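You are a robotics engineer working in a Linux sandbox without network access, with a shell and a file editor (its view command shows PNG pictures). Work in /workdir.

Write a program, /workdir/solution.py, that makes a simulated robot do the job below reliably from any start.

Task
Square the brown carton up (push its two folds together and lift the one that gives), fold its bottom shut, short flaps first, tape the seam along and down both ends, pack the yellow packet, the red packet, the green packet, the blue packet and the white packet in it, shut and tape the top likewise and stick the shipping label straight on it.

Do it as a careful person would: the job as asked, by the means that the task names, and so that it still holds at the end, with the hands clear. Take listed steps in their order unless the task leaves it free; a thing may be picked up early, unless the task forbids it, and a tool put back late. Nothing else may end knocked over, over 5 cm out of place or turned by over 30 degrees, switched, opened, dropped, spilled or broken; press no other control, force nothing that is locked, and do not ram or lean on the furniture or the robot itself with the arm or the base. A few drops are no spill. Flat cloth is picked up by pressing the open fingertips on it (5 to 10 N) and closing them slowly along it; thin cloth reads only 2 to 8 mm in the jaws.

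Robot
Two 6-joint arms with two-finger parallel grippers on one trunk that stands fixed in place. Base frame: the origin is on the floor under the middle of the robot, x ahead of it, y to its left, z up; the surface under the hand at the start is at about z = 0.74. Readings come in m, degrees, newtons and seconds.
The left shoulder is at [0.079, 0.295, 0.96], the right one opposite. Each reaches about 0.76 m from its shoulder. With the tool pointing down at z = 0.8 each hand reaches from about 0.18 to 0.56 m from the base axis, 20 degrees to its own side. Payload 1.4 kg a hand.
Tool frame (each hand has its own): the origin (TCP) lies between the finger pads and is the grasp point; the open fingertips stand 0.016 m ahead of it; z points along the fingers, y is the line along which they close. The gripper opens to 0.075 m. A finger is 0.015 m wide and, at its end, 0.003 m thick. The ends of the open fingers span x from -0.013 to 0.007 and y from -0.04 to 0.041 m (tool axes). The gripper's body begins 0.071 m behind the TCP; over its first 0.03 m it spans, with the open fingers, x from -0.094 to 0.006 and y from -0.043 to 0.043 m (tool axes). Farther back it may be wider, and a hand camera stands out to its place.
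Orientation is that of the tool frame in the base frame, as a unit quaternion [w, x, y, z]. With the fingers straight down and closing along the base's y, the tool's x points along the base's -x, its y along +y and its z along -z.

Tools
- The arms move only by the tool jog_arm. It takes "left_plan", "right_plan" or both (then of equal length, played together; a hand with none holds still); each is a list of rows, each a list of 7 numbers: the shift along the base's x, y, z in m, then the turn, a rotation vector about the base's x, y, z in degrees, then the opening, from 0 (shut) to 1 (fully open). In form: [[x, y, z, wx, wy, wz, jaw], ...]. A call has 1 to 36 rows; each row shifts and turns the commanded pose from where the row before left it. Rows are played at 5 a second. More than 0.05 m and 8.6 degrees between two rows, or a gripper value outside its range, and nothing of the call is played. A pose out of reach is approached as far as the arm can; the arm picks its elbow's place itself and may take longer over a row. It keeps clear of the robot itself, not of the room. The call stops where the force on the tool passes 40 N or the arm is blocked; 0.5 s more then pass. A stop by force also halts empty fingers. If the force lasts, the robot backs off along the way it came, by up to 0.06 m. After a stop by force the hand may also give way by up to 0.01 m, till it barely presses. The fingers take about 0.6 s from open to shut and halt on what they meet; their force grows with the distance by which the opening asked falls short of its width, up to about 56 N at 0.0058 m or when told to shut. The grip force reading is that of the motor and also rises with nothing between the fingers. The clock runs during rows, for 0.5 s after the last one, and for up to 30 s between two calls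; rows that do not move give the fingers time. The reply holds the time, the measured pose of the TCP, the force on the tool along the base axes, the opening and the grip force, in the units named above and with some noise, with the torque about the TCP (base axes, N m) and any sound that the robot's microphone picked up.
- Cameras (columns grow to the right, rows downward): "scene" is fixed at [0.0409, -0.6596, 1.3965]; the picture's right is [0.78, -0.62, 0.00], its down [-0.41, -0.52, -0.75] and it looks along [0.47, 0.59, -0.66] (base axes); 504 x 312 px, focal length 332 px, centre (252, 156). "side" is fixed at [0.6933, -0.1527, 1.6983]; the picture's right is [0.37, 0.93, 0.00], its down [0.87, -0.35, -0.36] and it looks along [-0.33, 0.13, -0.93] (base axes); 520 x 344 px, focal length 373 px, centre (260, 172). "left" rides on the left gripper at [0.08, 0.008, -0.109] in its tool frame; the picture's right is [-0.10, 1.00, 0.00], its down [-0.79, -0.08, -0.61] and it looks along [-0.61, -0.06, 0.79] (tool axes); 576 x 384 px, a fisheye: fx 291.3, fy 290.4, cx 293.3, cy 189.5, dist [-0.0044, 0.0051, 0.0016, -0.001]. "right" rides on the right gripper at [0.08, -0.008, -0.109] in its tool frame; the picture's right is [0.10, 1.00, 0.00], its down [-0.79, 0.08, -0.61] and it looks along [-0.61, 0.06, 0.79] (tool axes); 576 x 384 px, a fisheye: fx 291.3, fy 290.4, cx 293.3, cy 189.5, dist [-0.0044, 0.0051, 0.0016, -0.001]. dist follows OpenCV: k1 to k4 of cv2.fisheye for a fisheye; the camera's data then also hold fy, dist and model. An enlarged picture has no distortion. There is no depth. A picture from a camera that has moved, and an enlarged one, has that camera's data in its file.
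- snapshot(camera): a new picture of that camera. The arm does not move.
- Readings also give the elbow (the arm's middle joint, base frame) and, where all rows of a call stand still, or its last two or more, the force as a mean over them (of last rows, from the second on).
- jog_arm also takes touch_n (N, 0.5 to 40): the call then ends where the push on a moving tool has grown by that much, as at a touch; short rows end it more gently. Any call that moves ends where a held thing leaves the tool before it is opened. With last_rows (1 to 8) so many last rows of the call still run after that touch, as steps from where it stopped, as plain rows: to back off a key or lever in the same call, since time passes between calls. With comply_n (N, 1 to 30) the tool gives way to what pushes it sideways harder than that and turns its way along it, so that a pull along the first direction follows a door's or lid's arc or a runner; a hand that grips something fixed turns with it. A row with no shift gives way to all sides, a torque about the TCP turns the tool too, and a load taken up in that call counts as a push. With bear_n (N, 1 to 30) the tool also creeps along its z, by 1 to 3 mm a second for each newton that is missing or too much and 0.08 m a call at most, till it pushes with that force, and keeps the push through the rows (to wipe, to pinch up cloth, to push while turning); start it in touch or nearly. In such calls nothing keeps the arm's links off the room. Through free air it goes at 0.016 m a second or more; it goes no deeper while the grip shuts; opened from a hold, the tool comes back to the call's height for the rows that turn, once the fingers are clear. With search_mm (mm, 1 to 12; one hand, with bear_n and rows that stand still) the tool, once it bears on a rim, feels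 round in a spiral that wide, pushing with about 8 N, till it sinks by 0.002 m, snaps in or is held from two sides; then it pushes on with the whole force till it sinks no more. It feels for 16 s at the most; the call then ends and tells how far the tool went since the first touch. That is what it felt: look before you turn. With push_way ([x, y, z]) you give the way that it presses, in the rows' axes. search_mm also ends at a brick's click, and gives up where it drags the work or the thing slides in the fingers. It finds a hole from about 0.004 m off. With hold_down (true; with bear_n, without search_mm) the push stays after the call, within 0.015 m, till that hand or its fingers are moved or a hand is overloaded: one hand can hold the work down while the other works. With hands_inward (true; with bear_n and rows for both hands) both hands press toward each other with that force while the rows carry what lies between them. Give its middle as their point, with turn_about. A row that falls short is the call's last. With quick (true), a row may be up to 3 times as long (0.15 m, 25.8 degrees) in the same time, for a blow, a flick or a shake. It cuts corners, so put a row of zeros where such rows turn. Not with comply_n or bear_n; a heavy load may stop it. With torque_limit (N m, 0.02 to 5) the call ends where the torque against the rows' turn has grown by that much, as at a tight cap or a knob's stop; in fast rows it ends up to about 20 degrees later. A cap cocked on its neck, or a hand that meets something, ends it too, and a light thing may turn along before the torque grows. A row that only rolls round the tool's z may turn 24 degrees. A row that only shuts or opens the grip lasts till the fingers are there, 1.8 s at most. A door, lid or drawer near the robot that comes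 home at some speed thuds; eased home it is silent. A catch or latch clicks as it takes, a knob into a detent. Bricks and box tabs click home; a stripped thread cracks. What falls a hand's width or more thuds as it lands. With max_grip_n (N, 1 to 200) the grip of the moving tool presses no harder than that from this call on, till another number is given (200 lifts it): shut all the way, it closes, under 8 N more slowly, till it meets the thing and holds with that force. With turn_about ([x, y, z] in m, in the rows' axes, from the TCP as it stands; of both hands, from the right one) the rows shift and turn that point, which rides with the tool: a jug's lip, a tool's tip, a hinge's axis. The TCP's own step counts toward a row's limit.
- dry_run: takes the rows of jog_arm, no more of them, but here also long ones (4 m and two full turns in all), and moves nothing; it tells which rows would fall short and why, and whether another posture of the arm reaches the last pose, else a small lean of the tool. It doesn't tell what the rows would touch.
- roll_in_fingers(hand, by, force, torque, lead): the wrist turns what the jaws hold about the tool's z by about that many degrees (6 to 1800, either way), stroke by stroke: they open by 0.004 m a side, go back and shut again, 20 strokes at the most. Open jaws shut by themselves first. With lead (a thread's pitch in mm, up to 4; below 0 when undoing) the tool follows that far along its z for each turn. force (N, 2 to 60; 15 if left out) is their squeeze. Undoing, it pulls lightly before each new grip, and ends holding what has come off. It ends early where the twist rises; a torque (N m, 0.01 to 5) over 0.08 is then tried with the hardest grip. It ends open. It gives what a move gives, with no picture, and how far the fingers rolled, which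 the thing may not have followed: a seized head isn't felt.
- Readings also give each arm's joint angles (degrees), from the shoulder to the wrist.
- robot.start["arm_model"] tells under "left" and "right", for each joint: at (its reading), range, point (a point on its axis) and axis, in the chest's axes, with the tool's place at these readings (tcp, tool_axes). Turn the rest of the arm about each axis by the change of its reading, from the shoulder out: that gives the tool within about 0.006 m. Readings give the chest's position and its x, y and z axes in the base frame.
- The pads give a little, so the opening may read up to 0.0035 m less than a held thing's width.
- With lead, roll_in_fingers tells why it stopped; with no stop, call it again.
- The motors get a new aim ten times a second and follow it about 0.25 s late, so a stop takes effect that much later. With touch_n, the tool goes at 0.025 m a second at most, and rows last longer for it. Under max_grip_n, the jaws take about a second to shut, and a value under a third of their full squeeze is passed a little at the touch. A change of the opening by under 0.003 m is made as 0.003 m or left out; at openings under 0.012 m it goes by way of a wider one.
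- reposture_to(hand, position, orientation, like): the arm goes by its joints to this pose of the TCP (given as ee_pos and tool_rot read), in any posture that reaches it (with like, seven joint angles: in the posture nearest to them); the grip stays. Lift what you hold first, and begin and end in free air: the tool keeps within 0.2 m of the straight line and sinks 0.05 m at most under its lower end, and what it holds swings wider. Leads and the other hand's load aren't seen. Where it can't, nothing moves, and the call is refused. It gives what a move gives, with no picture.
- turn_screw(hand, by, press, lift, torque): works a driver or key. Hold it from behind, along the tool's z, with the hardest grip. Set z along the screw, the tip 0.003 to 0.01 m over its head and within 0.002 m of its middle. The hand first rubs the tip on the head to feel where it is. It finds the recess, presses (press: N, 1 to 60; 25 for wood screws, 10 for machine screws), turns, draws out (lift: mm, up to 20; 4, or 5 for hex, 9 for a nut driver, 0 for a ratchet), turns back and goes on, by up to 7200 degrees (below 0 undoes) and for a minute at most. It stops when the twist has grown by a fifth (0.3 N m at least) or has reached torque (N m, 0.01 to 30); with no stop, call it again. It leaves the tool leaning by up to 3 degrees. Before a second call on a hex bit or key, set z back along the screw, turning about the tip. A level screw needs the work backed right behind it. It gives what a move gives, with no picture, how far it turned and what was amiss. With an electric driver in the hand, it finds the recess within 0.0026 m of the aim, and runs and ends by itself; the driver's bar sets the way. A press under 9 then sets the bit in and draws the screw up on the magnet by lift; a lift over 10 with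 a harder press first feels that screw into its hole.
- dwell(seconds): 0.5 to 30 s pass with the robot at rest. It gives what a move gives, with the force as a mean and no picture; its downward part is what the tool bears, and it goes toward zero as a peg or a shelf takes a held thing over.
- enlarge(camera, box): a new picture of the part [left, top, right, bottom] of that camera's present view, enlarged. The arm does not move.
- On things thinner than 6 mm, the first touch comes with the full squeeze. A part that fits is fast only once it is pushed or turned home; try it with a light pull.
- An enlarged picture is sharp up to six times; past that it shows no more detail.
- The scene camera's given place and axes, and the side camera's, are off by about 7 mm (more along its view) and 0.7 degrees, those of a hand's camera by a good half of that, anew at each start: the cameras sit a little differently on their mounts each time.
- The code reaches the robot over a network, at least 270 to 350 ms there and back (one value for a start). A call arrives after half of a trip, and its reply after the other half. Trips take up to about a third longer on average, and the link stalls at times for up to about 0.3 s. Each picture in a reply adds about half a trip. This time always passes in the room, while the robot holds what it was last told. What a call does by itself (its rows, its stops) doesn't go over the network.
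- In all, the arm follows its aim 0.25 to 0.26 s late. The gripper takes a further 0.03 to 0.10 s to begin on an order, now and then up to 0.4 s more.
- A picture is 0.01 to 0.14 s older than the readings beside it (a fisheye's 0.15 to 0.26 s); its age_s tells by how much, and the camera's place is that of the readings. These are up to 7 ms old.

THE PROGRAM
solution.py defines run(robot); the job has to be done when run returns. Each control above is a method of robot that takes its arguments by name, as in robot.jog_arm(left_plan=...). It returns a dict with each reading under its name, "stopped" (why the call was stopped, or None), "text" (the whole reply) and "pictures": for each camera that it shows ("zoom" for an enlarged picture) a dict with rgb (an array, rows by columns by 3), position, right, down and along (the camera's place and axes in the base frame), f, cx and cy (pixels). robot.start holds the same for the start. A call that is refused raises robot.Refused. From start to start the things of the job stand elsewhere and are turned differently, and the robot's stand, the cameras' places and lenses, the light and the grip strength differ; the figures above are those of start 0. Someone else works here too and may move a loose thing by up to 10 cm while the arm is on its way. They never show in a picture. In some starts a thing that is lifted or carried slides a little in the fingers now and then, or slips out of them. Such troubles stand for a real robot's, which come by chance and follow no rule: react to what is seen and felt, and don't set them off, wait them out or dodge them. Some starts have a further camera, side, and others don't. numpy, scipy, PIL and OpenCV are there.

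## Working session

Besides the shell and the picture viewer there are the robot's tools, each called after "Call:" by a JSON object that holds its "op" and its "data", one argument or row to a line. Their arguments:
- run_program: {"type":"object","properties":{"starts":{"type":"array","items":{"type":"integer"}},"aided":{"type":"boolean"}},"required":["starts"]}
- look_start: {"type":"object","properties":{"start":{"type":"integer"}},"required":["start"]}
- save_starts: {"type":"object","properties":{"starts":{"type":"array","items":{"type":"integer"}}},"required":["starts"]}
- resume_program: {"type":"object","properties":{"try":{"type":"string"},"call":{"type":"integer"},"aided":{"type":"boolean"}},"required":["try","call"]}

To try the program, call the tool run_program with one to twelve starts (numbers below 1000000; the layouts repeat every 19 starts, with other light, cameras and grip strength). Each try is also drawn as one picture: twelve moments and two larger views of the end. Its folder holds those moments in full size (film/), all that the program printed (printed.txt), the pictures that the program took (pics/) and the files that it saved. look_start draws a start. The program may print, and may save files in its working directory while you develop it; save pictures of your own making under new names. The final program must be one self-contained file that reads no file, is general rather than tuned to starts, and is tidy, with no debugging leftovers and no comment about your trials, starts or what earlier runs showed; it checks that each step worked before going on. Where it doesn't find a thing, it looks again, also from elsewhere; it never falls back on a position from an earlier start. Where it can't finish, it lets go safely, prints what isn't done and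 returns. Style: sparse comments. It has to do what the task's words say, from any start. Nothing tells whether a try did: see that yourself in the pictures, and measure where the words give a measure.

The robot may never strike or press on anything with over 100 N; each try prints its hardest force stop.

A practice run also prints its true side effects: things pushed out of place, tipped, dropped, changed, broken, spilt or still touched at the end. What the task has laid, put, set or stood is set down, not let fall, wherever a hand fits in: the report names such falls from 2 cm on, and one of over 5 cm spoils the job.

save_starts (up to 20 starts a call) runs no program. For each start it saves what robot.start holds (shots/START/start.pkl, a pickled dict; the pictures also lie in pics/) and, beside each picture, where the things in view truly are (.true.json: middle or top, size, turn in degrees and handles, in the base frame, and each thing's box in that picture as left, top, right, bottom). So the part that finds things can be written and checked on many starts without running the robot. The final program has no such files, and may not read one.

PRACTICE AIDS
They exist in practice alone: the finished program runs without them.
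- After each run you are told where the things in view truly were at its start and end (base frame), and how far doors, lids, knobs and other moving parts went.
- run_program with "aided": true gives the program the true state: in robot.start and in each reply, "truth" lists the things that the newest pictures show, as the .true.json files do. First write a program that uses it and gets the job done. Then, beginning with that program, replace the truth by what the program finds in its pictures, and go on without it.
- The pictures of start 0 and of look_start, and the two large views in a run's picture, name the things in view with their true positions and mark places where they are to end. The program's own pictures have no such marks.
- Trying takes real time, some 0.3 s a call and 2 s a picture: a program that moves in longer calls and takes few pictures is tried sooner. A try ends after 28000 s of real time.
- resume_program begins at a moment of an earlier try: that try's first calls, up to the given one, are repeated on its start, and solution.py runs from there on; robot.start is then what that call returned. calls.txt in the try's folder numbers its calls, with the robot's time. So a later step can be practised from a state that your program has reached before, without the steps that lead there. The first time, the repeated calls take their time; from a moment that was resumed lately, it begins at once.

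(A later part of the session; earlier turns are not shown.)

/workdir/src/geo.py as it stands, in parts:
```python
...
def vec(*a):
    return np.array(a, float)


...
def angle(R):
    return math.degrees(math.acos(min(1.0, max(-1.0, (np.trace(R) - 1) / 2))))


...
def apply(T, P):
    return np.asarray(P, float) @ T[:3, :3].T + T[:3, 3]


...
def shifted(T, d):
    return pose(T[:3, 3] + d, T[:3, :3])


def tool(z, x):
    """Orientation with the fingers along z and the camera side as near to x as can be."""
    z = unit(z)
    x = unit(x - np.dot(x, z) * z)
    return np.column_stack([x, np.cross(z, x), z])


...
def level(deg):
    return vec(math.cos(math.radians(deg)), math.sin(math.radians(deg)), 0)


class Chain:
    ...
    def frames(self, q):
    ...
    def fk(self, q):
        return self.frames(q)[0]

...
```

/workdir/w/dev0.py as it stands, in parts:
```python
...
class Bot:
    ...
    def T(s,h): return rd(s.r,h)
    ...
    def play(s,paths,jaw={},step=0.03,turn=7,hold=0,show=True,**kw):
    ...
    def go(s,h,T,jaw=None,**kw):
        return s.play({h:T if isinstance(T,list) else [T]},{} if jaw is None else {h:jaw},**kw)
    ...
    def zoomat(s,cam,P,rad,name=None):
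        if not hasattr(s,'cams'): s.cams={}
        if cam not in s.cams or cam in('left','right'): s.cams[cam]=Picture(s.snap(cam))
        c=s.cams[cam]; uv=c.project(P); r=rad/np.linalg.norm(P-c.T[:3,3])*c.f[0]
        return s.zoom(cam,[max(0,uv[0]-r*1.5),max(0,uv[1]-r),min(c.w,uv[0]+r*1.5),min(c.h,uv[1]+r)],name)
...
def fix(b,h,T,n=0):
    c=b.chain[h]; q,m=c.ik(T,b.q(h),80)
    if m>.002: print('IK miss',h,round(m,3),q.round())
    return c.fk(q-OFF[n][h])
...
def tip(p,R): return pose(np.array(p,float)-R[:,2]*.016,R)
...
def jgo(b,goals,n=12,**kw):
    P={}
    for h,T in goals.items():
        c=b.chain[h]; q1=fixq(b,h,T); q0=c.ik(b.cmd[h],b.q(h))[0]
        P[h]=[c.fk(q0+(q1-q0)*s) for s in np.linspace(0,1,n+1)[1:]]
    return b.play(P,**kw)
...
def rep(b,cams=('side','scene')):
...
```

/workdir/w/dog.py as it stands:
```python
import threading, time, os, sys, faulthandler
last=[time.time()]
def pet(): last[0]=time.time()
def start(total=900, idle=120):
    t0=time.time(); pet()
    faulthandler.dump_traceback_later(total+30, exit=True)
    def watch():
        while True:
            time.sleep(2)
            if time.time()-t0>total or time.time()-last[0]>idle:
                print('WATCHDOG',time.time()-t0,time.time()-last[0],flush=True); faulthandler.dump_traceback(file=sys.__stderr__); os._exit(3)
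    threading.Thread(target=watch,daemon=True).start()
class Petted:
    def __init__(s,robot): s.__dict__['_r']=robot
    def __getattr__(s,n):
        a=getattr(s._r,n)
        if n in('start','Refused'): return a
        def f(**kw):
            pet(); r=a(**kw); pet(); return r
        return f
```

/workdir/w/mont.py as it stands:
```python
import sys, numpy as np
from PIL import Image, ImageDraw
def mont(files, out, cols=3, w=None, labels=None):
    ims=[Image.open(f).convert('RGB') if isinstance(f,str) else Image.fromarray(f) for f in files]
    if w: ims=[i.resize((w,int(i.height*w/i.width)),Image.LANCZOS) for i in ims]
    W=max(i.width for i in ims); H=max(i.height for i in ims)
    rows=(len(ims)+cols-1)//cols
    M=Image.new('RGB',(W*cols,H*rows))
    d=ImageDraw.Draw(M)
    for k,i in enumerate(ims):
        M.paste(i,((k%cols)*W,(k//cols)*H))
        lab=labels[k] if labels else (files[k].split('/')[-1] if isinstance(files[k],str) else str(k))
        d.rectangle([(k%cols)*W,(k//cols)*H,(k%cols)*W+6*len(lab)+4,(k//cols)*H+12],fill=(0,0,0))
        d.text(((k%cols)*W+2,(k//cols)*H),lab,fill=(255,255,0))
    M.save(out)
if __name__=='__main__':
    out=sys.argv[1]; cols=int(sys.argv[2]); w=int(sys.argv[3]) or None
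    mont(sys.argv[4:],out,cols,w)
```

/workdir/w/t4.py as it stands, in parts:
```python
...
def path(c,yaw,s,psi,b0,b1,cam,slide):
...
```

```bash
cd /workdir; cat w/dev0.py; echo -------; cat src/geo.py; echo ------; cat w/fake0.py
```

```text
import sys, pickle, time, json
sys.path.insert(0,'/workdir/src')
from geo import *
import dog, re
np.set_printoptions(precision=4,suppress=True,linewidth=160)
START=pickle.load(open('/workdir/shots/0/start.pkl','rb'))
DOWN=tool(-Z,-X)
def rd(r,h):
    w,x,y,z=r[h+'_tool_rot']
    return pose(r[h+'_ee_pos'],Rotation.from_quat([x,y,z,w]).as_matrix())
class Bot:
    def __init__(s,robot,limit=900,res=None):
        dog.start(limit); robot=dog.Petted(robot)
        s.robot=robot; s.r=robot.start
        if 'left_ee_pos' not in s.r: s.r=robot.dwell(seconds=0.5)
        am=robot.start.get('arm_model',START['arm_model'])
        s.chain={h:Chain(am[h],vec(0,0,.96)) for h in ('left','right')}
        s.cmd={h:rd(s.r,h) for h in ('left','right')}
        s.jaw={h:min(1,s.r[h+'_opening']/0.075) for h in ('left','right')}
        s.log=[]; s.n=0; s.states=[]
        if res:
            t=s.r['time_s']; s.states=[x for x in pickle.load(open('/workdir/runs/%s/state.pkl'%res,'rb')) if x[0]<=t+.01 or t==0]
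            s.cmd,s.jaw=dict(s.states[-1][1]),dict(s.states[-1][2])
            if t==0:
                f=robot._r
                for h in s.cmd: f.c[h]=s.cmd[h]; f.q[h]=s.states[-1][3][h] if len(s.states[-1])>3 else anyik(s.chain[h],s.cmd[h])[0]
                s.r=f.rep()
    def T(s,h): return rd(s.r,h)
    def q(s,h): return np.array(s.r[h+'_joint angles'])[Chain.USED]
    def F(s,h): return np.array(s.r[h+'_ft_force'])
    def play(s,paths,jaw={},step=0.03,turn=7,hold=0,show=True,**kw):
        # paths: hand -> list of poses
        hs=list(paths); n=len(paths[hs[0]]); rows={h:[] for h in hs}; cur={h:s.cmd[h] for h in hs}; seq={h:[] for h in hs}
        for h in hs: s.jaw[h]=jaw.get(h,s.jaw[h])
        for i in range(n):
            m=max(1,*[math.ceil(max(np.linalg.norm(paths[h][i][:3,3]-cur[h][:3,3])/step,angle(paths[h][i][:3,:3]@cur[h][:3,:3].T)/turn)-1e-6) for h in hs])
            for h in hs:
                A=cur[h]
                for k in range(1,m+1):
                    B=blend(A,paths[h][i],k/m)
                    rows[h].append([*map(float,B[:3,3]-cur[h][:3,3]),*map(float,np.degrees(logr(B[:3,:3]@cur[h][:3,:3].T))),float(s.jaw[h])]); cur[h]=B; seq[h].append(B)
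        for h in hs:
            rows[h]+=[[0]*6+[float(s.jaw[h])]]*hold; seq[h]+=[cur[h]]*hold
        N=len(rows[hs[0]])
        for a in range(0,N,36):
            s.r=s.robot.jog_arm(**{h+'_plan':rows[h][a:a+36] for h in hs},**kw)
            if s.r['stopped']:
                print('STOP',s.r['stopped'])
                for h in hs: s.cmd[h]=s.T(h)
                break
            m=re.search(r'out of reach.*?row (\d+)',s.r['text'])
            if m:
                for h in hs: s.cmd[h]=s.T(h)
                break
            for h in hs: s.cmd[h]=seq[h][min(a+35,N-1)]
        s.states.append((s.r['time_s'],dict(s.cmd),dict(s.jaw),{h:s.q(h) for h in s.cmd})); pickle.dump(s.states,open('state.pkl','wb'))
        extra=[l[:170] for l in s.r['text'].split('\n') if not l.startswith(('stops so far','stopped in','left_','right_','time_s','chest','left joints allow','right joints allow'))]
        if extra and extra!=['']: print('   >>',extra)
        if show:
            for h in hs: s.show(h)
        return s.r
    def show(s,h):
        T=s.T(h)
        print('t%.0f %s p%s e%s er%.1f F%s o%.4f g%.0f q%s'%(s.r['time_s'],h[0],np.round(T[:3,3],3),np.round((T[:3,3]-s.cmd[h][:3,3])*1000,0),angle(T[:3,:3]@s.cmd[h][:3,:3].T),s.F(h),s.r[h+'_opening'],s.r[h+'_finger_force'],np.round(s.q(h)).astype(int)))
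    def go(s,h,T,jaw=None,**kw):
        return s.play({h:T if isinstance(T,list) else [T]},{} if jaw is None else {h:jaw},**kw)
    def go2(s,L,R,**kw):
        return s.play({'left':L if isinstance(L,list) else [L],'right':R if isinstance(R,list) else [R]},**kw)
    def rel(s,h,d,**kw): return s.go(h,shifted(s.cmd[h],np.array(d,float)),**kw)
    def snap(s,cam,name=None):
        r=s.robot.snapshot(camera=cam); p=r['pictures'][cam]; s.truth=r.get('truth')
        if name: cv2.imwrite(name+'.png',p['rgb'][...,::-1])
        return p
    def zoom(s,cam,box,name=None):
        r=s.robot.enlarge(camera=cam,box=[int(b) for b in box]); p=r['pictures']['zoom']; s.truth=r.get('truth')
        if name: cv2.imwrite(name+'.png',p['rgb'][...,::-1])
        return p
    def zoomat(s,cam,P,rad,name=None):
        if not hasattr(s,'cams'): s.cams={}
        if cam not in s.cams or cam in('left','right'): s.cams[cam]=Picture(s.snap(cam))
        c=s.cams[cam]; uv=c.project(P); r=rad/np.linalg.norm(P-c.T[:3,3])*c.f[0]
        return s.zoom(cam,[max(0,uv[0]-r*1.5),max(0,uv[1]-r),min(c.w,uv[0]+r*1.5),min(c.h,uv[1]+r)],name)
    def things(s,cams=('side','scene')):
        T={}
        for c in cams:
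            s.snap(c)
            for t in s.truth: T[t['name'].replace('brown ','')]=t
        return T
    def carton(s,cams=('side','scene')):
        T=s.things(cams); c=T.get('carton',{})
        print('   carton',c.get('centre'),'yaw',c.get('yaw'),'tilt',c.get('tilt'),{k[7:].replace(' flap','').replace('bottom','B').replace('top','T'):t['now'] for k,t in sorted(T.items()) if k.startswith('carton ') and 'now' in t})
        return T
OFF={0:{'left':vec(-.2,.3,-.3,.9,.1,-.2),'right':vec(-.6,.2,0,.4,-1.2,2.8)}}
def fix(b,h,T,n=0):
    c=b.chain[h]; q,m=c.ik(T,b.q(h),80)
    if m>.002: print('IK miss',h,round(m,3),q.round())
    return c.fk(q-OFF[n][h])
def true(b,h,n=0): return b.chain[h].fk(b.q(h)+OFF[n][h])
def tip(p,R): return pose(np.array(p,float)-R[:,2]*.016,R)
def clamp_pose(sg,u,half,gam,phi,ctr):
    # sg +1 right, -1 left; u carton long axis to the right; phi 0 forward .. 90 down
    v=np.cross(Z,u); a=v*math.cos(math.radians(phi))-Z*math.sin(math.radians(phi))
    z=-sg*u*math.cos(math.radians(gam))+a*math.sin(math.radians(gam))
    R=tool(z,-sg*u)
    return pose(ctr+sg*u*half-R@vec(.006,0,.016),R)
def anyik(ch,T,seeds=([0,30,90,30,90,0],[0,30,110,-40,60,80],[0,30,110,-40,120,-80],[0,40,90,0,40,100],[0,40,90,0,140,-100],[0,30,110,-40,60,-80],[0,30,110,-40,120,80])):
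    best=None
    for s in seeds:
        q,m=ch.ik(T,np.array(s,float),60); sc=(m>.001,-ch.margin(q) if m<=.001 else m)
        if best is None or sc<best[0]: best=(sc,q,m)
    return best[1],best[2]
ROLLER=vec(.139,-.05,0)
def grip(tau,gx,flip=False,gz=0):
    t=math.radians(tau); s=-1 if flip else 1
    return pose(vec(gx,-.017,gz),tool(vec(math.sin(t),0,-math.cos(t)),-s*vec(math.cos(t),0,math.sin(t))))
def gunat(p,drag,lean):
    # roller centre at p, upright, handle leaning toward drag by lean deg
    gz=np.cross(-Z,-drag); R=rot(np.cross(Z,drag),lean)@np.column_stack([-Z,-drag,gz])
    return pose(p-R@ROLLER,R)
def sounds(r): return [l for l in r['text'].split('\n') if 'ound' in l or 'heard' in l]

def truth_of(b,word,cams=('left','side','scene','right')):
    out={}
    for c in cams:
        b.snap(c)
        for t in b.truth or []:
            if any(w in t['name'] for w in word.split('|')): t.pop('box',None); out[t['name']]=t
    for t in out.values(): print('    ',t)
    return out
def lp(u,wall,gam,phi,sg=1):
    v=np.cross(Z,u); a=v*math.cos(math.radians(phi))-Z*math.sin(math.radians(phi))
    z=sg*u*math.cos(math.radians(gam))+a*math.sin(math.radians(gam))
    return tip(wall,tool(z,a))
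def short(b,cams=('side','scene')):
    T={}
    for c in cams:
        b.snap(c)
        for t in b.truth or []: T[t['name'].replace('brown ','')]=t
    w={k[7:12].strip():t['centre'] for k,t in T.items() if k.endswith('wall')}
    c=T.get('carton',{})
    print('   C',c.get('centre'),c.get('yaw'),c.get('tilt'),w,{k[7:].replace(' flap','').replace(' bottom','B').replace(' top','T').replace(' wall','W'):round(t['now']) for k,t in sorted(T.items()) if k.startswith('carton ') and 'now' in t and abs(t['now'])>2})
    return T
def fixq(b,h,T,n=0):
    c=b.chain[h]; q,m=c.ik(T,b.q(h),80)
    if m>.001: q,m=anyik(c,T)
    if m>.002: print('IK miss',h,round(m,3),q.round())
    return q-OFF[n][h]
def jgo(b,goals,n=12,**kw):
    P={}
    for h,T in goals.items():
        c=b.chain[h]; q1=fixq(b,h,T); q0=c.ik(b.cmd[h],b.q(h))[0]
        P[h]=[c.fk(q0+(q1-q0)*s) for s in np.linspace(0,1,n+1)[1:]]
    return b.play(P,**kw)
HAND=np.array([[x,y,z] for x,z in((0,.016),(-.094,-.055),(-.094,-.09),(.006,-.09)) for y in(-.043,.043)]+[[.097,0,-.11],[.097,0,-.13],[-.072,0,-.15]])
def lowest(ch,q):
    T,P,_=ch.frames(q); H=apply(T,HAND); i=H[:,2].argmin()
    return min((H[i,2],'hand%d'%i),(P[4,2]-.04,'J5'),(P[3,2]-.04,'J4'))
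def rep(b,cams=('side','scene')):
    T={}
    for c in cams:
        b.snap(c)
        for t in b.truth or []: T[t['name'].replace('brown ','')]=t
    c=T.get('carton',{})
    print('   C',c.get('centre'),c.get('yaw'),c.get('tilt'),' '.join('%s=%.0f'%(k[7:].replace(' flap','').replace(' bottom','B').replace(' top','T').replace(' wall','W'),t['now']) for k,t in sorted(T.items()) if k.startswith('carton ') and 'now' in t and abs(t['now'])>2))
    return T
-------
import math

import cv2
import numpy as np
from scipy.optimize import least_squares
from scipy.spatial.transform import Rotation

X, Y, Z = np.eye(3)


def vec(*a):
    return np.array(a, float)


def unit(v):
    v = np.asarray(v, float)
    return v / (np.linalg.norm(v) + 1e-12)


def rotv(v):
    return cv2.Rodrigues(np.asarray(v, float))[0]


def rot(axis, deg):
    return rotv(unit(axis) * math.radians(deg))


def logr(R):
    return Rotation.from_matrix(R).as_rotvec()


def angle(R):
    return math.degrees(math.acos(min(1.0, max(-1.0, (np.trace(R) - 1) / 2))))


def pose(p=(0, 0, 0), R=np.eye(3)):
    T = np.eye(4)
    T[:3, :3] = R
    T[:3, 3] = p
    return T


def inv(T):
    R = T[:3, :3].T
    return pose(-R @ T[:3, 3], R)


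def apply(T, P):
    return np.asarray(P, float) @ T[:3, :3].T + T[:3, 3]


def about(point, axis, deg):
    R = rot(axis, deg)
    return pose(point - R @ point, R)


def shifted(T, d):
    return pose(T[:3, 3] + d, T[:3, :3])


def tool(z, x):
    """Orientation with the fingers along z and the camera side as near to x as can be."""
    z = unit(z)
    x = unit(x - np.dot(x, z) * z)
    return np.column_stack([x, np.cross(z, x), z])


def blend(A, B, s):
    w = logr(B[:3, :3] @ A[:3, :3].T)
    return pose(A[:3, 3] + s * (B[:3, 3] - A[:3, 3]), rotv(s * w) @ A[:3, :3])


def wrap(a, period=360.0):
    return (a + period / 2) % period - period / 2


def heading(v):
    return math.degrees(math.atan2(v[1], v[0]))


def level(deg):
    return vec(math.cos(math.radians(deg)), math.sin(math.radians(deg)), 0)


class Chain:
    """Kinematics of one arm, in the base frame, over its six moving joints."""
    USED = [0, 1, 3, 4, 5, 6]

    def __init__(self, model, chest):
        u = self.USED
        self.at = np.array(model['at'])[u]
        self.lo, self.hi = np.array(model['range'])[u].T
        self.point = np.array(model['point'])[u] + chest
        self.axis = np.array([unit(a) for a in np.array(model['axis'])[u]])
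        U, _, V = np.linalg.svd(np.array(model['tool_axes']).T)
        self.home = pose(np.array(model['tcp']) + chest, U @ V)

    def frames(self, q):
        R, t = np.eye(3), np.zeros(3)
        pts, axes = np.empty((6, 3)), np.empty((6, 3))
        for i, d in enumerate(np.radians(q - self.at)):
            pts[i], axes[i] = R @ self.point[i] + t, R @ self.axis[i]
            R = R @ rotv(self.axis[i] * d)
            t = pts[i] - R @ self.point[i]
        return pose(t, R) @ self.home, pts, axes

    def fk(self, q):
        return self.frames(q)[0]

    def ik(self, T, q0, iters=40):
        """Joint angles for T near q0, and the miss (m, with 0.2 m counted for a radian)."""
        q = np.array(q0, float)
        for _ in range(iters):
            F, pts, axes = self.frames(q)
            e = np.r_[T[:3, 3] - F[:3, 3], 0.2 * cv2.Rodrigues(T[:3, :3] @ F[:3, :3].T)[0].ravel()]
            miss = np.linalg.norm(e)
            if miss < 2e-4:
                break
            J = np.vstack([np.cross(axes, F[:3, 3] - pts).T, 0.2 * axes.T])
            d = np.degrees(np.linalg.solve(J.T @ J + 1e-4 * np.eye(6), J.T @ e))
            new = np.clip(q + d * min(1, 25 / (np.abs(d).max() + 1e-9)), self.lo, self.hi)
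            if np.abs(new - q).max() < 0.01:
                break
            q = new
        return q, miss

    def margin(self, q):
        return float(np.minimum(q - self.lo, self.hi - q).min())


class Picture:
    """An image with its camera; T is the camera's pose (x right, y down, z along)."""

    def __init__(self, p):
        self.rgb = np.ascontiguousarray(p['rgb'])
        self.h, self.w = self.rgb.shape[:2]
        U, _, V = np.linalg.svd(np.column_stack([p['right'], p['down'], p['along']]))
        self.T = pose(p['position'], U @ V)
        self.f = vec(p['f'], p.get('fy', p['f']))
        self.c = vec(p['cx'], p['cy']) - 0.5
        self.k = np.array(p['dist']) if p.get('model') == 'fisheye' else None

    def _bend(self, th):
        t2 = th * th
        return th * (1 + t2 * (self.k[0] + t2 * (self.k[1] + t2 * (self.k[2] + t2 * self.k[3]))))

    def pixels(self, C):
        if self.k is None:
            return C[..., :2] / np.maximum(C[..., 2:], 1e-3) * self.f + self.c
        r = np.hypot(C[..., 0], C[..., 1]) + 1e-12
        th = np.minimum(np.arctan2(r, C[..., 2]), 1.6)
        return C[..., :2] * (self._bend(th) / r)[..., None] * self.f + self.c

    def project(self, P, T=None):
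        T = self.T if T is None else T
        return self.pixels((np.asarray(P, float) - T[:3, 3]) @ T[:3, :3])

    def rays(self, uv):
        m = (np.asarray(uv, float) - self.c) / self.f
        if self.k is None:
            d = np.concatenate([m, np.ones_like(m[..., :1])], -1)
            d /= np.linalg.norm(d, axis=-1, keepdims=True)
        else:
            r = np.hypot(m[..., 0], m[..., 1]) + 1e-12
            th = r.copy()
            for _ in range(5):
                th += r - self._bend(th)
            d = np.concatenate([m * (np.sin(th) / r)[..., None], np.cos(th)[..., None]], -1)
        return d @ self.T[:3, :3].T

    def on_plane(self, uv, point, normal=Z):
        d, o = self.rays(uv), self.T[:3, 3]
        return o + d * (np.dot(point - o, normal) / (d @ normal))[..., None]
------
from dev0 import *
class Refused(Exception): pass
class Fake:
    Refused=Refused
    def __init__(s,n=0):
        s.start=pickle.load(open(f'/workdir/shots/{n}/start.pkl','rb')); s.n=n
        s.ch={h:Chain(s.start['arm_model'][h],vec(0,0,.96)) for h in('left','right')}
        s.q={h:s.ch[h].at.copy() for h in s.ch}; s.c={h:s.ch[h].fk(s.q[h]) for h in s.ch}; s.t=0; s.j={h:1 for h in s.ch}
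    def rep(s,txt=''):
        r=dict(stopped=None,text=txt,time_s=s.t,pictures={})
        for h in s.ch:
            T=s.ch[h].fk(s.q[h]); x,y,z,w=Rotation.from_matrix(T[:3,:3]).as_quat()
            r[h+'_ee_pos']=list(T[:3,3]); r[h+'_tool_rot']=[w,x,y,z]; r[h+'_ft_force']=[0,0,0]; r[h+'_opening']=s.j[h]*.075; r[h+'_finger_force']=0; r[h+'_mean force']=[0,0,0]; r[h+'_wrist_torque']=[0,0,0]
            r[h+'_joint angles']=list(np.insert(s.q[h],2,0))
        return r
    def jog_arm(s,left_plan=None,right_plan=None,**kw):
        P={h:p for h,p in(('left',left_plan),('right',right_plan)) if p}
        for i in range(len(list(P.values())[0])):
            s.t+=.2
            for h,p in P.items():
                r=np.array(p[i]); assert np.linalg.norm(r[:3])<=.05 and np.linalg.norm(r[3:6])<=8.6 or kw.get('quick') or np.linalg.norm(r[3:6])<=24
                s.c[h]=pose(s.c[h][:3,3]+r[:3],rotv(np.radians(r[3:6]))@s.c[h][:3,:3]); s.j[h]=r[6]
                s.q[h],m=s.ch[h].ik(s.c[h],s.q[h])
                if m>.003:
                    s.c[h]=s.ch[h].fk(s.q[h]); return s.rep(f'{h} hand out of reach: row {i+1} miss {m:.3f} q {s.q[h].round()}')
        s.t+=.8
        return s.rep()
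    def dry_run(s,**kw): return dict(text="row 5: x")
    def dwell(s,seconds): s.t+=seconds; return s.rep()
    def snapshot(s,camera): return dict(pictures={camera:s.start['pictures'][camera]},truth=json.load(open(f'/workdir/shots/{s.n}/pics/000_{camera}.true.json'))['things'])
    def enlarge(s,camera,box): return dict(pictures={'zoom':s.start['pictures'][camera]})
    def reposture_to(s,hand,position,orientation,like=None):
        w,x,y,z=orientation; s.c[hand]=pose(position,Rotation.from_quat([x,y,z,w]).as_matrix())
        s.q[hand],m=s.ch[hand].ik(s.c[hand],s.ch[hand].at if like is None else np.array(like)[Chain.USED],100); print('repost miss',m); return s.rep()
if __name__=='__main__':
    import os; sys.path.insert(0,'/workdir'); os.makedirs('/tmp/fk',exist_ok=True); os.chdir('/tmp/fk')
    import solution; solution.run(Fake(int(sys.argv[1]) if len(sys.argv)>1 else 0))
```

Call:
{"op": "resume_program", "data": {
  "try": "033_start0",
  "call": 113,
  "aided": true
}}

```text
start 0: the program ran to its end; ended at 273 s after 45 calls; force stops 0; side effects: none; picture: runs/034_start0/film.png
truly, at the start (base frame, m): brown carton middle [0.377, -0.099, 0.742], turned -89.0 degrees; yellow packet middle [0.328, 0.108, 0.757], turned 93.0 degrees; brown carton inside top [0.332, -0.1, 0.828], turned -89.0 degrees; red packet middle [0.227, 0.166, 0.757], turned 83.0 degrees; green packet middle [0.424, 0.13, 0.757], turned -78.0 degrees; blue packet middle [0.408, 0.246, 0.757], turned 23.0 degrees; white packet middle [0.558, 0.033, 0.757], turned -92.0 degrees; shipping label middle [0.582, 0.194, 0.815], turned -97.0 degrees; brown carton left bottom flap middle [0.286, -0.066, 0.749], turned to 0.0 degrees (shut 90.0, open 0.0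); brown carton front bottom flap middle [0.283, -0.101, 0.742], turned to 0.0 degrees (shut 90.0, open 0.0); brown carton left wall middle [0.376, -0.064, 0.749], turned to 2.0 degrees (shut 90.0, open 0.0); brown carton back bottom flap middle [0.286, -0.271, 0.752], turned to 0.0 degrees (shut 90.0, open 0.0); brown carton left top flap middle [0.466, -0.062, 0.749], turned to 0.0 degrees (shut 90.0, open 0.0); label feeder middle [0.608, 0.191, 0.777], turned -97.0 degrees; brown carton front top flap middle [0.471, -0.097, 0.742], turned to 0.0 degrees (shut 90.0, open 0.0); brown carton back wall middle [0.38, -0.269, 0.752], turned to 178.0 degrees (shut 90.0, open 0.0)
truly, at the end (base frame, m): brown carton middle [0.317, -0.125, 0.876], turned -80.0 degrees; yellow packet middle [0.328, 0.108, 0.757], turned 93.0 degrees; brown carton inside top [0.402, -0.11, 0.921], turned -80.0 degrees; red packet middle [0.227, 0.166, 0.757], turned 83.0 degrees; green packet middle [0.424, 0.13, 0.757], turned -78.0 degrees; blue packet middle [0.408, 0.246, 0.757], turned 23.0 degrees; white packet middle [0.558, 0.033, 0.757], turned -92.0 degrees; shipping label middle [0.582, 0.194, 0.815], turned -97.0 degrees; brown carton right bottom flap middle [0.421, -0.212, 0.96], turned to 32.7 degrees (shut 90.0, open 0.0); brown carton right wall middle [0.423, -0.235, 0.876], turned to 86.7 degrees (shut 90.0, open 0.0); brown carton front bottom flap middle [0.318, -0.124, 0.97], turned to 1.2 degrees (shut 90.0, open 0.0); brown carton back bottom flap middle [0.491, -0.105, 0.97], turned to -1.5 degrees (shut 90.0, open 0.0); brown carton right top flap middle [0.423, -0.235, 0.787], turned to -0.1 degrees (shut 90.0, open 0.0); brown carton left bottom flap middle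 [0.383, 0.005, 0.966], turned to -0.1 degrees (shut 90.0, open 0.0); brown carton back wall middle [0.49, -0.105, 0.876], turned to 93.3 degrees (shut 90.0, open 0.0); brown carton left wall middle [0.383, 0.005, 0.876], turned to 86.7 degrees (shut 90.0, open 0.0)
truly, parts that move: brown carton left bottom flap turns from 90 (shut) to 0 (open) degrees: 0 at the start, -0.1 to 0 on the way, -0.1 at the end; brown carton front bottom flap turns from 90 (shut) to 0 (open) degrees: 0 at the start, 0 to 1.3 on the way, 1.2 at the end; brown carton left wall turns from 90 (shut) to 0 (open) degrees: 2 at the start, 2 to 92.5 on the way, 86.7 at the end; brown carton back bottom flap turns from 90 (shut) to 0 (open) degrees: 0 at the start, -7.2 to 1.4 on the way, -1.5 at the end; brown carton left top flap turns from 90 (shut) to 0 (open) degrees: 0 at the start, 0 to 1.3 on the way, 1.3 at the end; brown carton front top flap turns from 90 (shut) to 0 (open) degrees: 0 at the start, -2.1 to 1.4 on the way, -1.7 at the end; brown carton back wall turns from 90 (shut) to 0 (open) degrees: 178 at the start, 87.5 to 178 on the way, 93.3 at the end; brown carton right wall turns from 90 (shut) to 0 (open) degrees: 92.5 at the start, 83.7 to 92.5 on the way, 86.7 at the end
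```

```bash
cd /workdir; cat $(./last)/log.txt; python3 w/mont.py /tmp/m.png 2 700 $(./last)/a0.png $(./last)/a1.png
```

```text
t213 r p[ 0.422 -0.4    1.045] e[-1. -1. -3.] er1.7 F[ 3.8 -1.7  0.8] o0.0000 g42 q[ -13   -6  103   54   82 -114]
t214 r p[ 0.411 -0.342  1.036] e[-2.  6. -4.] er3.3 F[3.5 0.  2.2] o0.0000 g41 q[   3  -11  111   49   97 -100]
   C [0.302, -0.214, 0.876] -82.0 90 backW=96 rightW=84
t217 r p[ 0.425 -0.351  1.02 ] e[10. -4. 14.] er4.2 F[-2.2  0.3 11. ] o0.0000 g41 q[  4  -7 113  44 102 -98]
   C [0.314, -0.219, 0.88] -82.0 90 backW=96 rightW=84
t220 r p[ 0.433 -0.323  1.017] e[21. -5. 22.] er6.9 F[-4.2 -1.6 11.7] o0.0000 g40 q[ 10  -2 108  47 106 -93]
   C [0.321, -0.214, 0.876] -81.0 91 backT=13 backW=96 rightB=10 rightW=84
t223 r p[ 0.419 -0.29   0.978] e[ 9. -1.  7.] er3.0 F[-3.8 -4.   1.4] o0.0000 g41 q[ 14   3 107  53 102 -88]
   C [0.324, -0.211, 0.876] -85.0 90 backT=2 backW=93 rightB=50 rightW=87
t226 r p[ 0.415 -0.279  0.949] e[ 5. -4.  4.] er2.6 F[-5.2 -1.   1.1] o0.0000 g42 q[ 12   9 104  57  94 -89]
   C [0.321, -0.167, 0.876] -83.0 90 backT=2 backW=93 rightB=46 rightW=87
t230 r p[ 0.406 -0.302  1.032] e[-1. -1. -3.] er1.1 F[ 0.1  1.2 -3.5] o0.0000 g41 q[  8  -7 104  57  91 -93]
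   C [0.316, -0.147, 0.876] -85.0 90 backW=93 rightB=25 rightW=87
t234 r p[ 0.419 -0.281  0.928] e[ 6.  1. 10.] er2.6 F[-2.7 -0.3 21.8] o0.0000 g41 q[ 11  16  98  62  92 -90]
   C [0.32, -0.147, 0.876] -85.0 90 backT=5 backW=93 frontT=-2 rightB=52 rightW=87
t237 r p[ 0.407 -0.301  1.033] e[-1.  0. -2.] er0.9 F[4.3 1.4 3.8] o0.0000 g41 q[  8  -6 104  58  91 -93]
   C [0.315, -0.13, 0.876] -86.0 90 backW=93 leftW=87 rightB=27 rightW=87
t242 r p[ 0.419 -0.292  0.912] e[ 5. -1.  6.] er1.8 F[-0.6 -2.  12. ] o0.0000 g42 q[  9  18 100  60  92 -92]
   C [0.323, -0.145, 0.876] -86.0 90 backT=4 backW=93 rightB=58 rightW=87
t246 r p[ 0.406 -0.302  1.034] e[-1. -1. -1.] er1.0 F[4.1 2.  3.2] o0.0000 g41 q[  7  -6 104  58  91 -93]
   C [0.316, -0.118, 0.876] -85.0 90 backW=93 leftW=87 rightB=30 rightW=87
t250 r p[ 0.416 -0.303  0.902] e[ 1. -0.  5.] er0.8 F[-6.6 -2.8  7.8] o0.0000 g41 q[  7  18 101  59  91 -94]
   C [0.321, -0.152, 0.876] -81.0 90 backW=93 rightB=60 rightW=87
t254 r p[ 0.404 -0.301  1.034] e[-4. -0. -1.] er0.9 F[4.8 0.6 2.9] o0.0000 g42 q[  8  -7 104  58  91 -93]
   C [0.317, -0.125, 0.876] -80.0 90 backW=93 leftW=87 rightB=33 rightW=87
   C [0.317, -0.125, 0.876] -80.0 90 backW=93 leftW=87 rightB=33 rightW=87
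```

View /workdir/runs/034_start0/film.png

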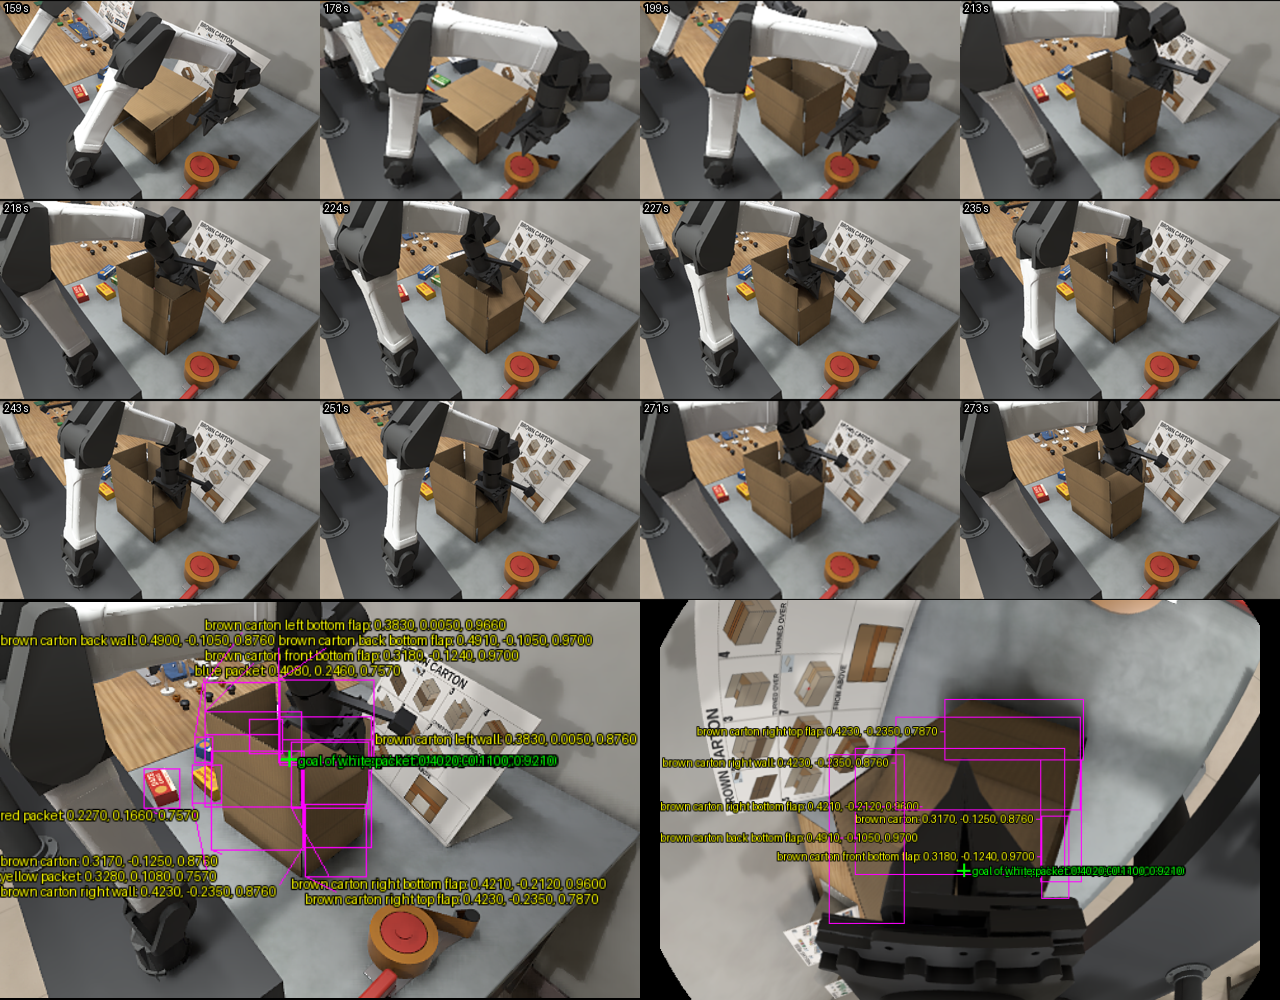

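```bash
cd /workdir
cat > solution.py <<'E'
import sys; sys.path.insert(0,'/workdir/w')
from dev0 import *
def run(robot):
    sys.stdout=open('log.txt','w',buffering=1)
    b=Bot(robot,600,'033_start0')
    c=vec(.3885,-.211,.927); u=level(-82); v=np.cross(Z,u)
    b.jaw={'left':0,'right':0}
    SG={'left':-1,'right':1}
    def P(h,a,w,z,out,fw=0):
        s=SG[h]
        return tip(c+u*s*a+v*w+Z*z,tool(-Z-s*u*math.tan(math.radians(out))+v*math.tan(math.radians(fw)),-v))
    def both(f,args,**kw):
        b.play({h:[fix(b,h,f(h,*a)) for a in args] for h in SG},**kw)
    b.go('left',shifted(b.cmd['left'],vec(-.03,.15,.02)),show=False)
    jgo(b,{h:P(h,.19,-.025,.07,30) for h in SG})
    def S(h,th,r=.06):
        t=math.radians(th); return P(h,.126-r*math.sin(t),-.025,r*math.cos(t),30-15*max(0,th)/120)
    both(S,[(-15,.065)]); rep(b)
    both(S,[(t,) for t in(0,15,30,45)],step=.01); rep(b)
    both(S,[(t,) for t in(60,75,90)],step=.01); rep(b)
    both(S,[(t,) for t in(105,120)],step=.01); rep(b); b.zoomat('side',c,.2,'a0')
    both(P,[(.075,-.025,.03,20)],step=.02); rep(b)
    both(S,[(t,) for t in(105,120,130)],step=.015); rep(b)
    both(P,[(.075,-.025,.03,20),(.09,-.025,.11,35,15)],step=.02); rep(b); b.zoomat('side',c,.2,'a1')
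E
cd w; python3 fake0.py 0; grep -i "miss\|reach" /tmp/fk/log.txt | head; grep "^t" /tmp/fk/log.txt | tail -4
```

```text
IK miss right 0.162 [-26.  51.  19.  88.  65. -37.]
IK miss right 0.094 [-20.  38.  52.  88.  64. -32.]
IK miss right 0.066 [-18.  34.  60.  88.  63. -29.]
IK miss right 0.041 [-15.  31.  66.  88.  64. -26.]
IK miss right 0.016 [-13.  28.  71.  88.  66. -23.]
IK miss right 0.028 [-18.  20.  70.  88.  53. -23.]
t20 l p[ 0.352 -0.135  0.906] e[ 0. -0.  0.] er0.0 F[0 0 0] o0.0000 g0 q[50 58 38 72 83 58]
t20 r p[ 0.377 -0.3    0.904] e[-0. -0.  0.] er0.0 F[0 0 0] o0.0000 g0 q[ -4  23  95  65  78 -16]
t23 l p[ 0.346 -0.12   1.053] e[-0.  0. -0.] er0.0 F[0 0 0] o0.0000 g0 q[49 25 67 51 82 63]
t23 r p[ 0.394 -0.321  1.045] e[-0.  0. -0.] er0.0 F[0 0 0] o0.0000 g0 q[-18  20  70  88  55 -26]
```

```bash
cd /workdir; cat >> w/dev0.py <<'E'
def near(ch,T,q0,at=vec(0,0,.016),keep=5,wo=.02,iters=60):
    q=np.array(q0,float); goal=apply(T,at); lo,hi=ch.lo+keep,ch.hi-keep; q=np.clip(q,lo,hi)
    for _ in range(iters):
        F,pts,axes=ch.frames(q); p=apply(F,at)
        e=np.r_[goal-p,wo*cv2.Rodrigues(T[:3,:3]@F[:3,:3].T)[0].ravel()]
        J=np.vstack([np.cross(axes,p-pts).T,wo*axes.T]); free=np.ones(6,bool)
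        for _ in range(3):
            Jf=J*free; d=np.degrees(np.linalg.solve(Jf.T@Jf+1e-6*np.eye(6),Jf.T@e))
            out=((q<=lo+1e-6)&(d<0))|((q>=hi-1e-6)&(d>0))
            if not out.any(): break
            free&=~out
        new=np.clip(q+d*min(1,15/(np.abs(d).max()+1e-9)),lo,hi)
        if np.abs(new-q).max()<.01: break
        q=new
    F=ch.fk(q)
    return q,np.linalg.norm(apply(F,at)-goal),angle(T[:3,:3]@F[:3,:3].T)
def soft(b,h,T,n=0):
    c=b.chain[h]; q,m,a=near(c,T,b.q(h),keep=7)
    if m>.003 or a>12: print('soft miss',h,round(m,3),round(a),q.round())
    return c.fk(q)
E
sed -i 's/return tip(c+u\*s\*a+v\*w+Z\*z,\(.*\))$/return soft(b,h,tip(c+u*s*a+v*w+Z*z,\1))/' solution.py; sed -i 's/P(h,.19,-.025,.07,30)/P(h,.17,-.025,.07,25)/' solution.py
cd w; python3 fake0.py 0; grep -i "miss\|reach" /tmp/fk/log.txt | head; grep "^t" /tmp/fk/log.txt | head -4
```

```text
soft miss right 0.0 16 [-23.  19.  76.  81.  68. -27.]
soft miss right 0.0 15 [-21.  19.  79.  81.  63. -26.]
soft miss right 0.0 13 [-19.  19.  80.  81.  63. -24.]
t8 l p[ 0.339 -0.042  1.013] e[-0.  0. -0.] er0.0 F[0 0 0] o0.0000 g0 q[40 26 70 64 74 51]
t8 r p[ 0.385 -0.39   1.011] e[-0.  0.  0.] er0.0 F[0 0 0] o0.0000 g0 q[-22  19  76  81  69 -30]
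t9 l p[ 0.343 -0.068  1.006] e[0. 0. 0.] er0.0 F[0 0 0] o0.0000 g0 q[42 26 73 56 71 54]
t9 r p[ 0.382 -0.365  1.003] e[ 0. -0.  0.] er0.0 F[0 0 0] o0.0000 g0 q[-21  19  79  81  64 -28]
```

Call:
{"op": "resume_program", "data": {
  "try": "033_start0",
  "call": 113,
  "aided": true
}}

```text
start 0: the program ran to its end; ended at 231 s after 26 calls; force stops 0; side effects: none; picture: runs/035_start0/film.png
truly, at the start (base frame, m): brown carton middle [0.377, -0.099, 0.742], turned -89.0 degrees; yellow packet middle [0.328, 0.108, 0.757], turned 93.0 degrees; brown carton inside top [0.332, -0.1, 0.828], turned -89.0 degrees; red packet middle [0.227, 0.166, 0.757], turned 83.0 degrees; green packet middle [0.424, 0.13, 0.757], turned -78.0 degrees; blue packet middle [0.408, 0.246, 0.757], turned 23.0 degrees; white packet middle [0.558, 0.033, 0.757], turned -92.0 degrees; shipping label middle [0.582, 0.194, 0.815], turned -97.0 degrees; brown carton left bottom flap middle [0.286, -0.066, 0.749], turned to 0.0 degrees (shut 90.0, open 0.0); brown carton front bottom flap middle [0.283, -0.101, 0.742], turned to 0.0 degrees (shut 90.0, open 0.0); brown carton left wall middle [0.376, -0.064, 0.749], turned to 2.0 degrees (shut 90.0, open 0.0); brown carton back bottom flap middle [0.286, -0.271, 0.752], turned to 0.0 degrees (shut 90.0, open 0.0); brown carton left top flap middle [0.466, -0.062, 0.749], turned to 0.0 degrees (shut 90.0, open 0.0); label feeder middle [0.608, 0.191, 0.777], turned -97.0 degrees; brown carton front top flap middle [0.471, -0.097, 0.742], turned to 0.0 degrees (shut 90.0, open 0.0); brown carton back wall middle [0.38, -0.269, 0.752], turned to 178.0 degrees (shut 90.0, open 0.0)
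truly, at the end (base frame, m): brown carton middle [0.308, -0.221, 0.876], turned -83.0 degrees; yellow packet middle [0.328, 0.108, 0.757], turned 93.0 degrees; brown carton inside top [0.394, -0.21, 0.921], turned -83.0 degrees; red packet middle [0.227, 0.166, 0.757], turned 83.0 degrees; green packet middle [0.424, 0.13, 0.757], turned -78.0 degrees; blue packet middle [0.408, 0.246, 0.757], turned 23.0 degrees; white packet middle [0.558, 0.033, 0.757], turned -92.0 degrees; shipping label middle [0.582, 0.194, 0.815], turned -97.0 degrees; brown carton left bottom flap middle [0.382, -0.134, 0.936], turned to 73.0 degrees (shut 90.0, open 0.0); brown carton right bottom flap middle [0.406, -0.294, 0.939], turned to 69.1 degrees (shut 90.0, open 0.0); brown carton front bottom flap middle [0.307, -0.222, 0.97], turned to -1.5 degrees (shut 90.0, open 0.0); brown carton back bottom flap middle [0.482, -0.205, 0.97], turned to -1.5 degrees (shut 90.0, open 0.0); brown carton left wall middle [0.379, -0.093, 0.876], turned to 87.7 degrees (shut 90.0, open 0.0); brown carton right wall middle [0.41, -0.334, 0.876], turned to 87.7 degrees (shut 90.0, open 0.0); brown carton back wall middle [0.481, -0.205, 0.876], turned to 92.3 degrees (shut 90.0, open 0.0); brown carton left top flap middle [0.379, -0.094, 0.787], turned to 1.3 degrees (shut 90.0, open 0.0)
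truly, parts that move: brown carton left bottom flap turns from 90 (shut) to 0 (open) degrees: 0 at the start, 0 to 130.5 on the way, 73 at the end; brown carton front bottom flap turns from 90 (shut) to 0 (open) degrees: 0 at the start, -1.5 to 1.3 on the way, -1.5 at the end; brown carton left wall turns from 90 (shut) to 0 (open) degrees: 2 at the start, 2 to 87.9 on the way, 87.7 at the end; brown carton back bottom flap turns from 90 (shut) to 0 (open) degrees: 0 at the start, -1.5 to 1.3 on the way, -1.5 at the end; brown carton left top flap turns from 90 (shut) to 0 (open) degrees: 0 at the start, 0 to 1.3 on the way, 1.3 at the end; brown carton front top flap turns from 90 (shut) to 0 (open) degrees: 0 at the start, 0 to 0 on the way, 0 at the end; brown carton back wall turns from 90 (shut) to 0 (open) degrees: 178 at the start, 92.1 to 178 on the way, 92.3 at the end; brown carton right bottom flap turns from 90 (shut) to 0 (open) degrees: -1.3 at the start, -1.3 to 122.9 on the way, 69.1 at the end
```

```bash
cd /workdir; cat $(./last)/log.txt; python3 w/mont.py /tmp/m.png 2 600 $(./last)/a0.png $(./last)/a1.png; tail -1 $(./last)/calls.txt
```

```text
soft miss right 0.0 16 [-23.  19.  76.  81.  68. -27.]
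t207 l p[ 0.339 -0.043  1.016] e[-0. -1.  3.] er1.7 F[-6.1  5.6 -4.8] o0.0000 g30 q[40 25 70 64 73 50]
t207 r p[ 0.388 -0.392  1.011] e[ 2. -2.  0.] er1.1 F[-6.4  2.5 -3.3] o0.0000 g42 q[-22  19  76  80  70 -30]
soft miss right 0.0 15 [-21.  19.  79.  81.  63. -26.]
t208 l p[ 0.339 -0.061  1.005] e[-4.  7. -0.] er1.7 F[0.2 0.  2.4] o0.0000 g30 q[42 26 73 58 72 53]
t208 r p[ 0.383 -0.368  1.003] e[ 1. -4.  1.] er1.4 F[ 1.2 -2.1  1.2] o0.0000 g41 q[-21  19  78  80  66 -29]
   C [0.302, -0.214, 0.876] -82.0 90 leftW=84 rightW=84
soft miss right 0.0 13 [-19.  19.  80.  81.  63. -24.]
t212 l p[ 0.348 -0.126  0.992] e[-3.  3.  6.] er0.9 F[-6.  10.1  0.3] o0.0000 g30 q[47 44 45 69 76 57]
t212 r p[ 0.38  -0.307  0.985] e[ 4. -2.  2.] er2.0 F[ 0.  -4.1  6.4] o0.0000 g41 q[ -9  20  81  80  69 -21]
   C [0.304, -0.218, 0.876] -82.0 90 backW=96 leftB=37 leftW=84 rightB=37 rightW=84
t215 l p[ 0.351 -0.151  0.952] e[-3. -3.  8.] er1.8 F[-6.5  8.6  0.8] o0.0000 g31 q[50 57 29 76 79 59]
t215 r p[ 0.375 -0.282  0.945] e[-0.  5.  4.] er1.3 F[ 7.4 -0.7  4.9] o0.0000 g41 q[ -4  22  87  74  72 -16]
   C [0.302, -0.22, 0.876] -83.0 90 backW=92 leftB=84 leftW=88 rightB=84 rightW=88
t218 l p[ 0.351 -0.146  0.919] e[-2. -6.  5.] er2.1 F[ 3.8 -5.1  5. ] o0.0000 g31 q[50 58 34 73 80 59]
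t218 r p[ 0.375 -0.286  0.917] e[-2.  8.  5.] er2.3 F[-1.8  2.1  5. ] o0.0000 g41 q[ -4  23  93  67  74 -15]
   C [0.301, -0.22, 0.876] -83.0 90 backW=92 leftB=118 leftW=88 rightB=112 rightW=88
t222 l p[ 0.354 -0.14   0.971] e[ 1. -2. -3.] er0.8 F[ 0.6 -1.6 -2.9] o0.0000 g31 q[49 56 28 78 80 59]
t222 r p[ 0.383 -0.297  0.97 ] e[ 7. -1. -1.] er1.6 F[-6.7  1.8 -1.6] o0.0000 g40 q[ -6  23  81  79  72 -18]
   C [0.304, -0.22, 0.876] -83.0 90 backW=92 leftB=66 leftW=88 rightB=62 rightW=88
t225 l p[ 0.351 -0.14   0.91 ] e[-2. -5.  4.] er1.7 F[ 6.7 -9.3  4.6] o0.0000 g31 q[50 57 38 72 81 59]
t225 r p[ 0.372 -0.293  0.909] e[-5.  7.  5.] er1.8 F[-0.9  0.1  6. ] o0.0000 g42 q[ -4  23  94  66  76 -15]
   C [0.304, -0.22, 0.876] -83.0 90 backW=92 leftB=130 leftW=88 rightB=123 rightW=88
t229 l p[ 0.34  -0.117  1.05 ] e[-6.  2. -3.] er1.8 F[ 6.2 -5.8  3.6] o0.0000 g31 q[49 26 66 53 82 63]
t229 r p[ 0.375 -0.315  1.044] e[ 3. -1. -3.] er1.6 F[ 2.6 -0.8 -1.6] o0.0000 g41 q[-18  11  82  80  56 -20]
   C [0.308, -0.221, 0.876] -83.0 90 backW=92 leftB=73 leftW=88 rightB=69 rightW=88
139 230.3 s enlarge
```

View /tmp/m.png

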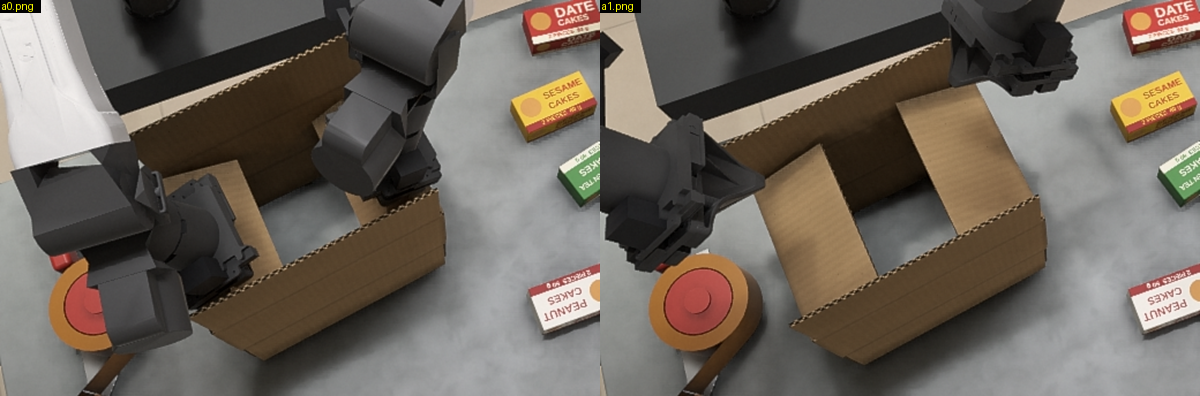

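```bash
cd /workdir
cat > solution.py <<'E'
import sys; sys.path.insert(0,'/workdir/w')
from dev0 import *
def run(robot):
    sys.stdout=open('log.txt','w',buffering=1)
    b=Bot(robot,600,'035_start0')
    c=vec(.394,-.213,.927); u=level(-83); v=np.cross(Z,u)
    SG={'left':-1,'right':1}
    def P(h,a,w,z,out,fw=0):
        s=SG[h]
        return soft(b,h,tip(c+u*s*a+v*w*s+Z*z,tool(-Z-s*u*math.tan(math.radians(out))+v*math.tan(math.radians(fw)),-v)))
    def both(f,args,**kw):
        b.play({h:[fix(b,h,f(h,*a)) for a in args] for h in SG},**kw)
    FW={'left':10,'right':10}
    def S(h,th,r=.065):
        t=math.radians(th); return P(h,.012,.096-r*math.sin(t),.004+r*math.cos(t),35,FW[h])
    both(lambda h,*a:P(h,*a,FW[h]),[(.07,.06,.115,35),(.03,.125,.11,35)])
    both(S,[(-20,.068)]); rep(b); b.zoomat('side',c,.2,'a0')
    both(S,[(t,) for t in(0,15,30)],step=.01); rep(b)
    both(S,[(t,) for t in(45,60)],step=.01); rep(b); b.zoomat('side',c,.2,'a1')
    both(S,[(t,) for t in(75,90)],step=.01); rep(b); b.zoomat('side',c,.2,'a2')
    both(lambda h,*a:P(h,*a,FW[h]),[(.015,.055,.05,35),(.06,.06,.1,35)],step=.02); rep(b); b.zoomat('side',c,.2,'a3')
E
cd w; python3 fake0.py 0; grep -i "miss\|reach" /tmp/fk/log.txt | head -20; grep "^t" /tmp/fk/log.txt | head -4
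```

```text
soft miss right 0.0 13 [-12.  28.  59.  81.  53.  -8.]
soft miss right 0.0 14 [-5. 41. 39. 81. 52.  1.]
t2 l p[ 0.262 -0.192  1.053] e[-0.  0. -0.] er0.0 F[0 0 0] o0.0000 g0 q[62 31 58 54 86 73]
t2 r p[ 0.518 -0.237  1.047] e[-0.  0. -0.] er0.0 F[0 0 0] o0.0000 g0 q[-4 41 39 80 54 -1]
t3 l p[ 0.27  -0.21   1.011] e[-0.  0. -0.] er0.0 F[0 0 0] o0.0000 g0 q[62 34 63 46 86 73]
t3 r p[ 0.512 -0.22   1.006] e[-0.  0. -0.] er0.0 F[0 0 0] o0.0000 g0 q[-2 44 43 81 55 -3]
```

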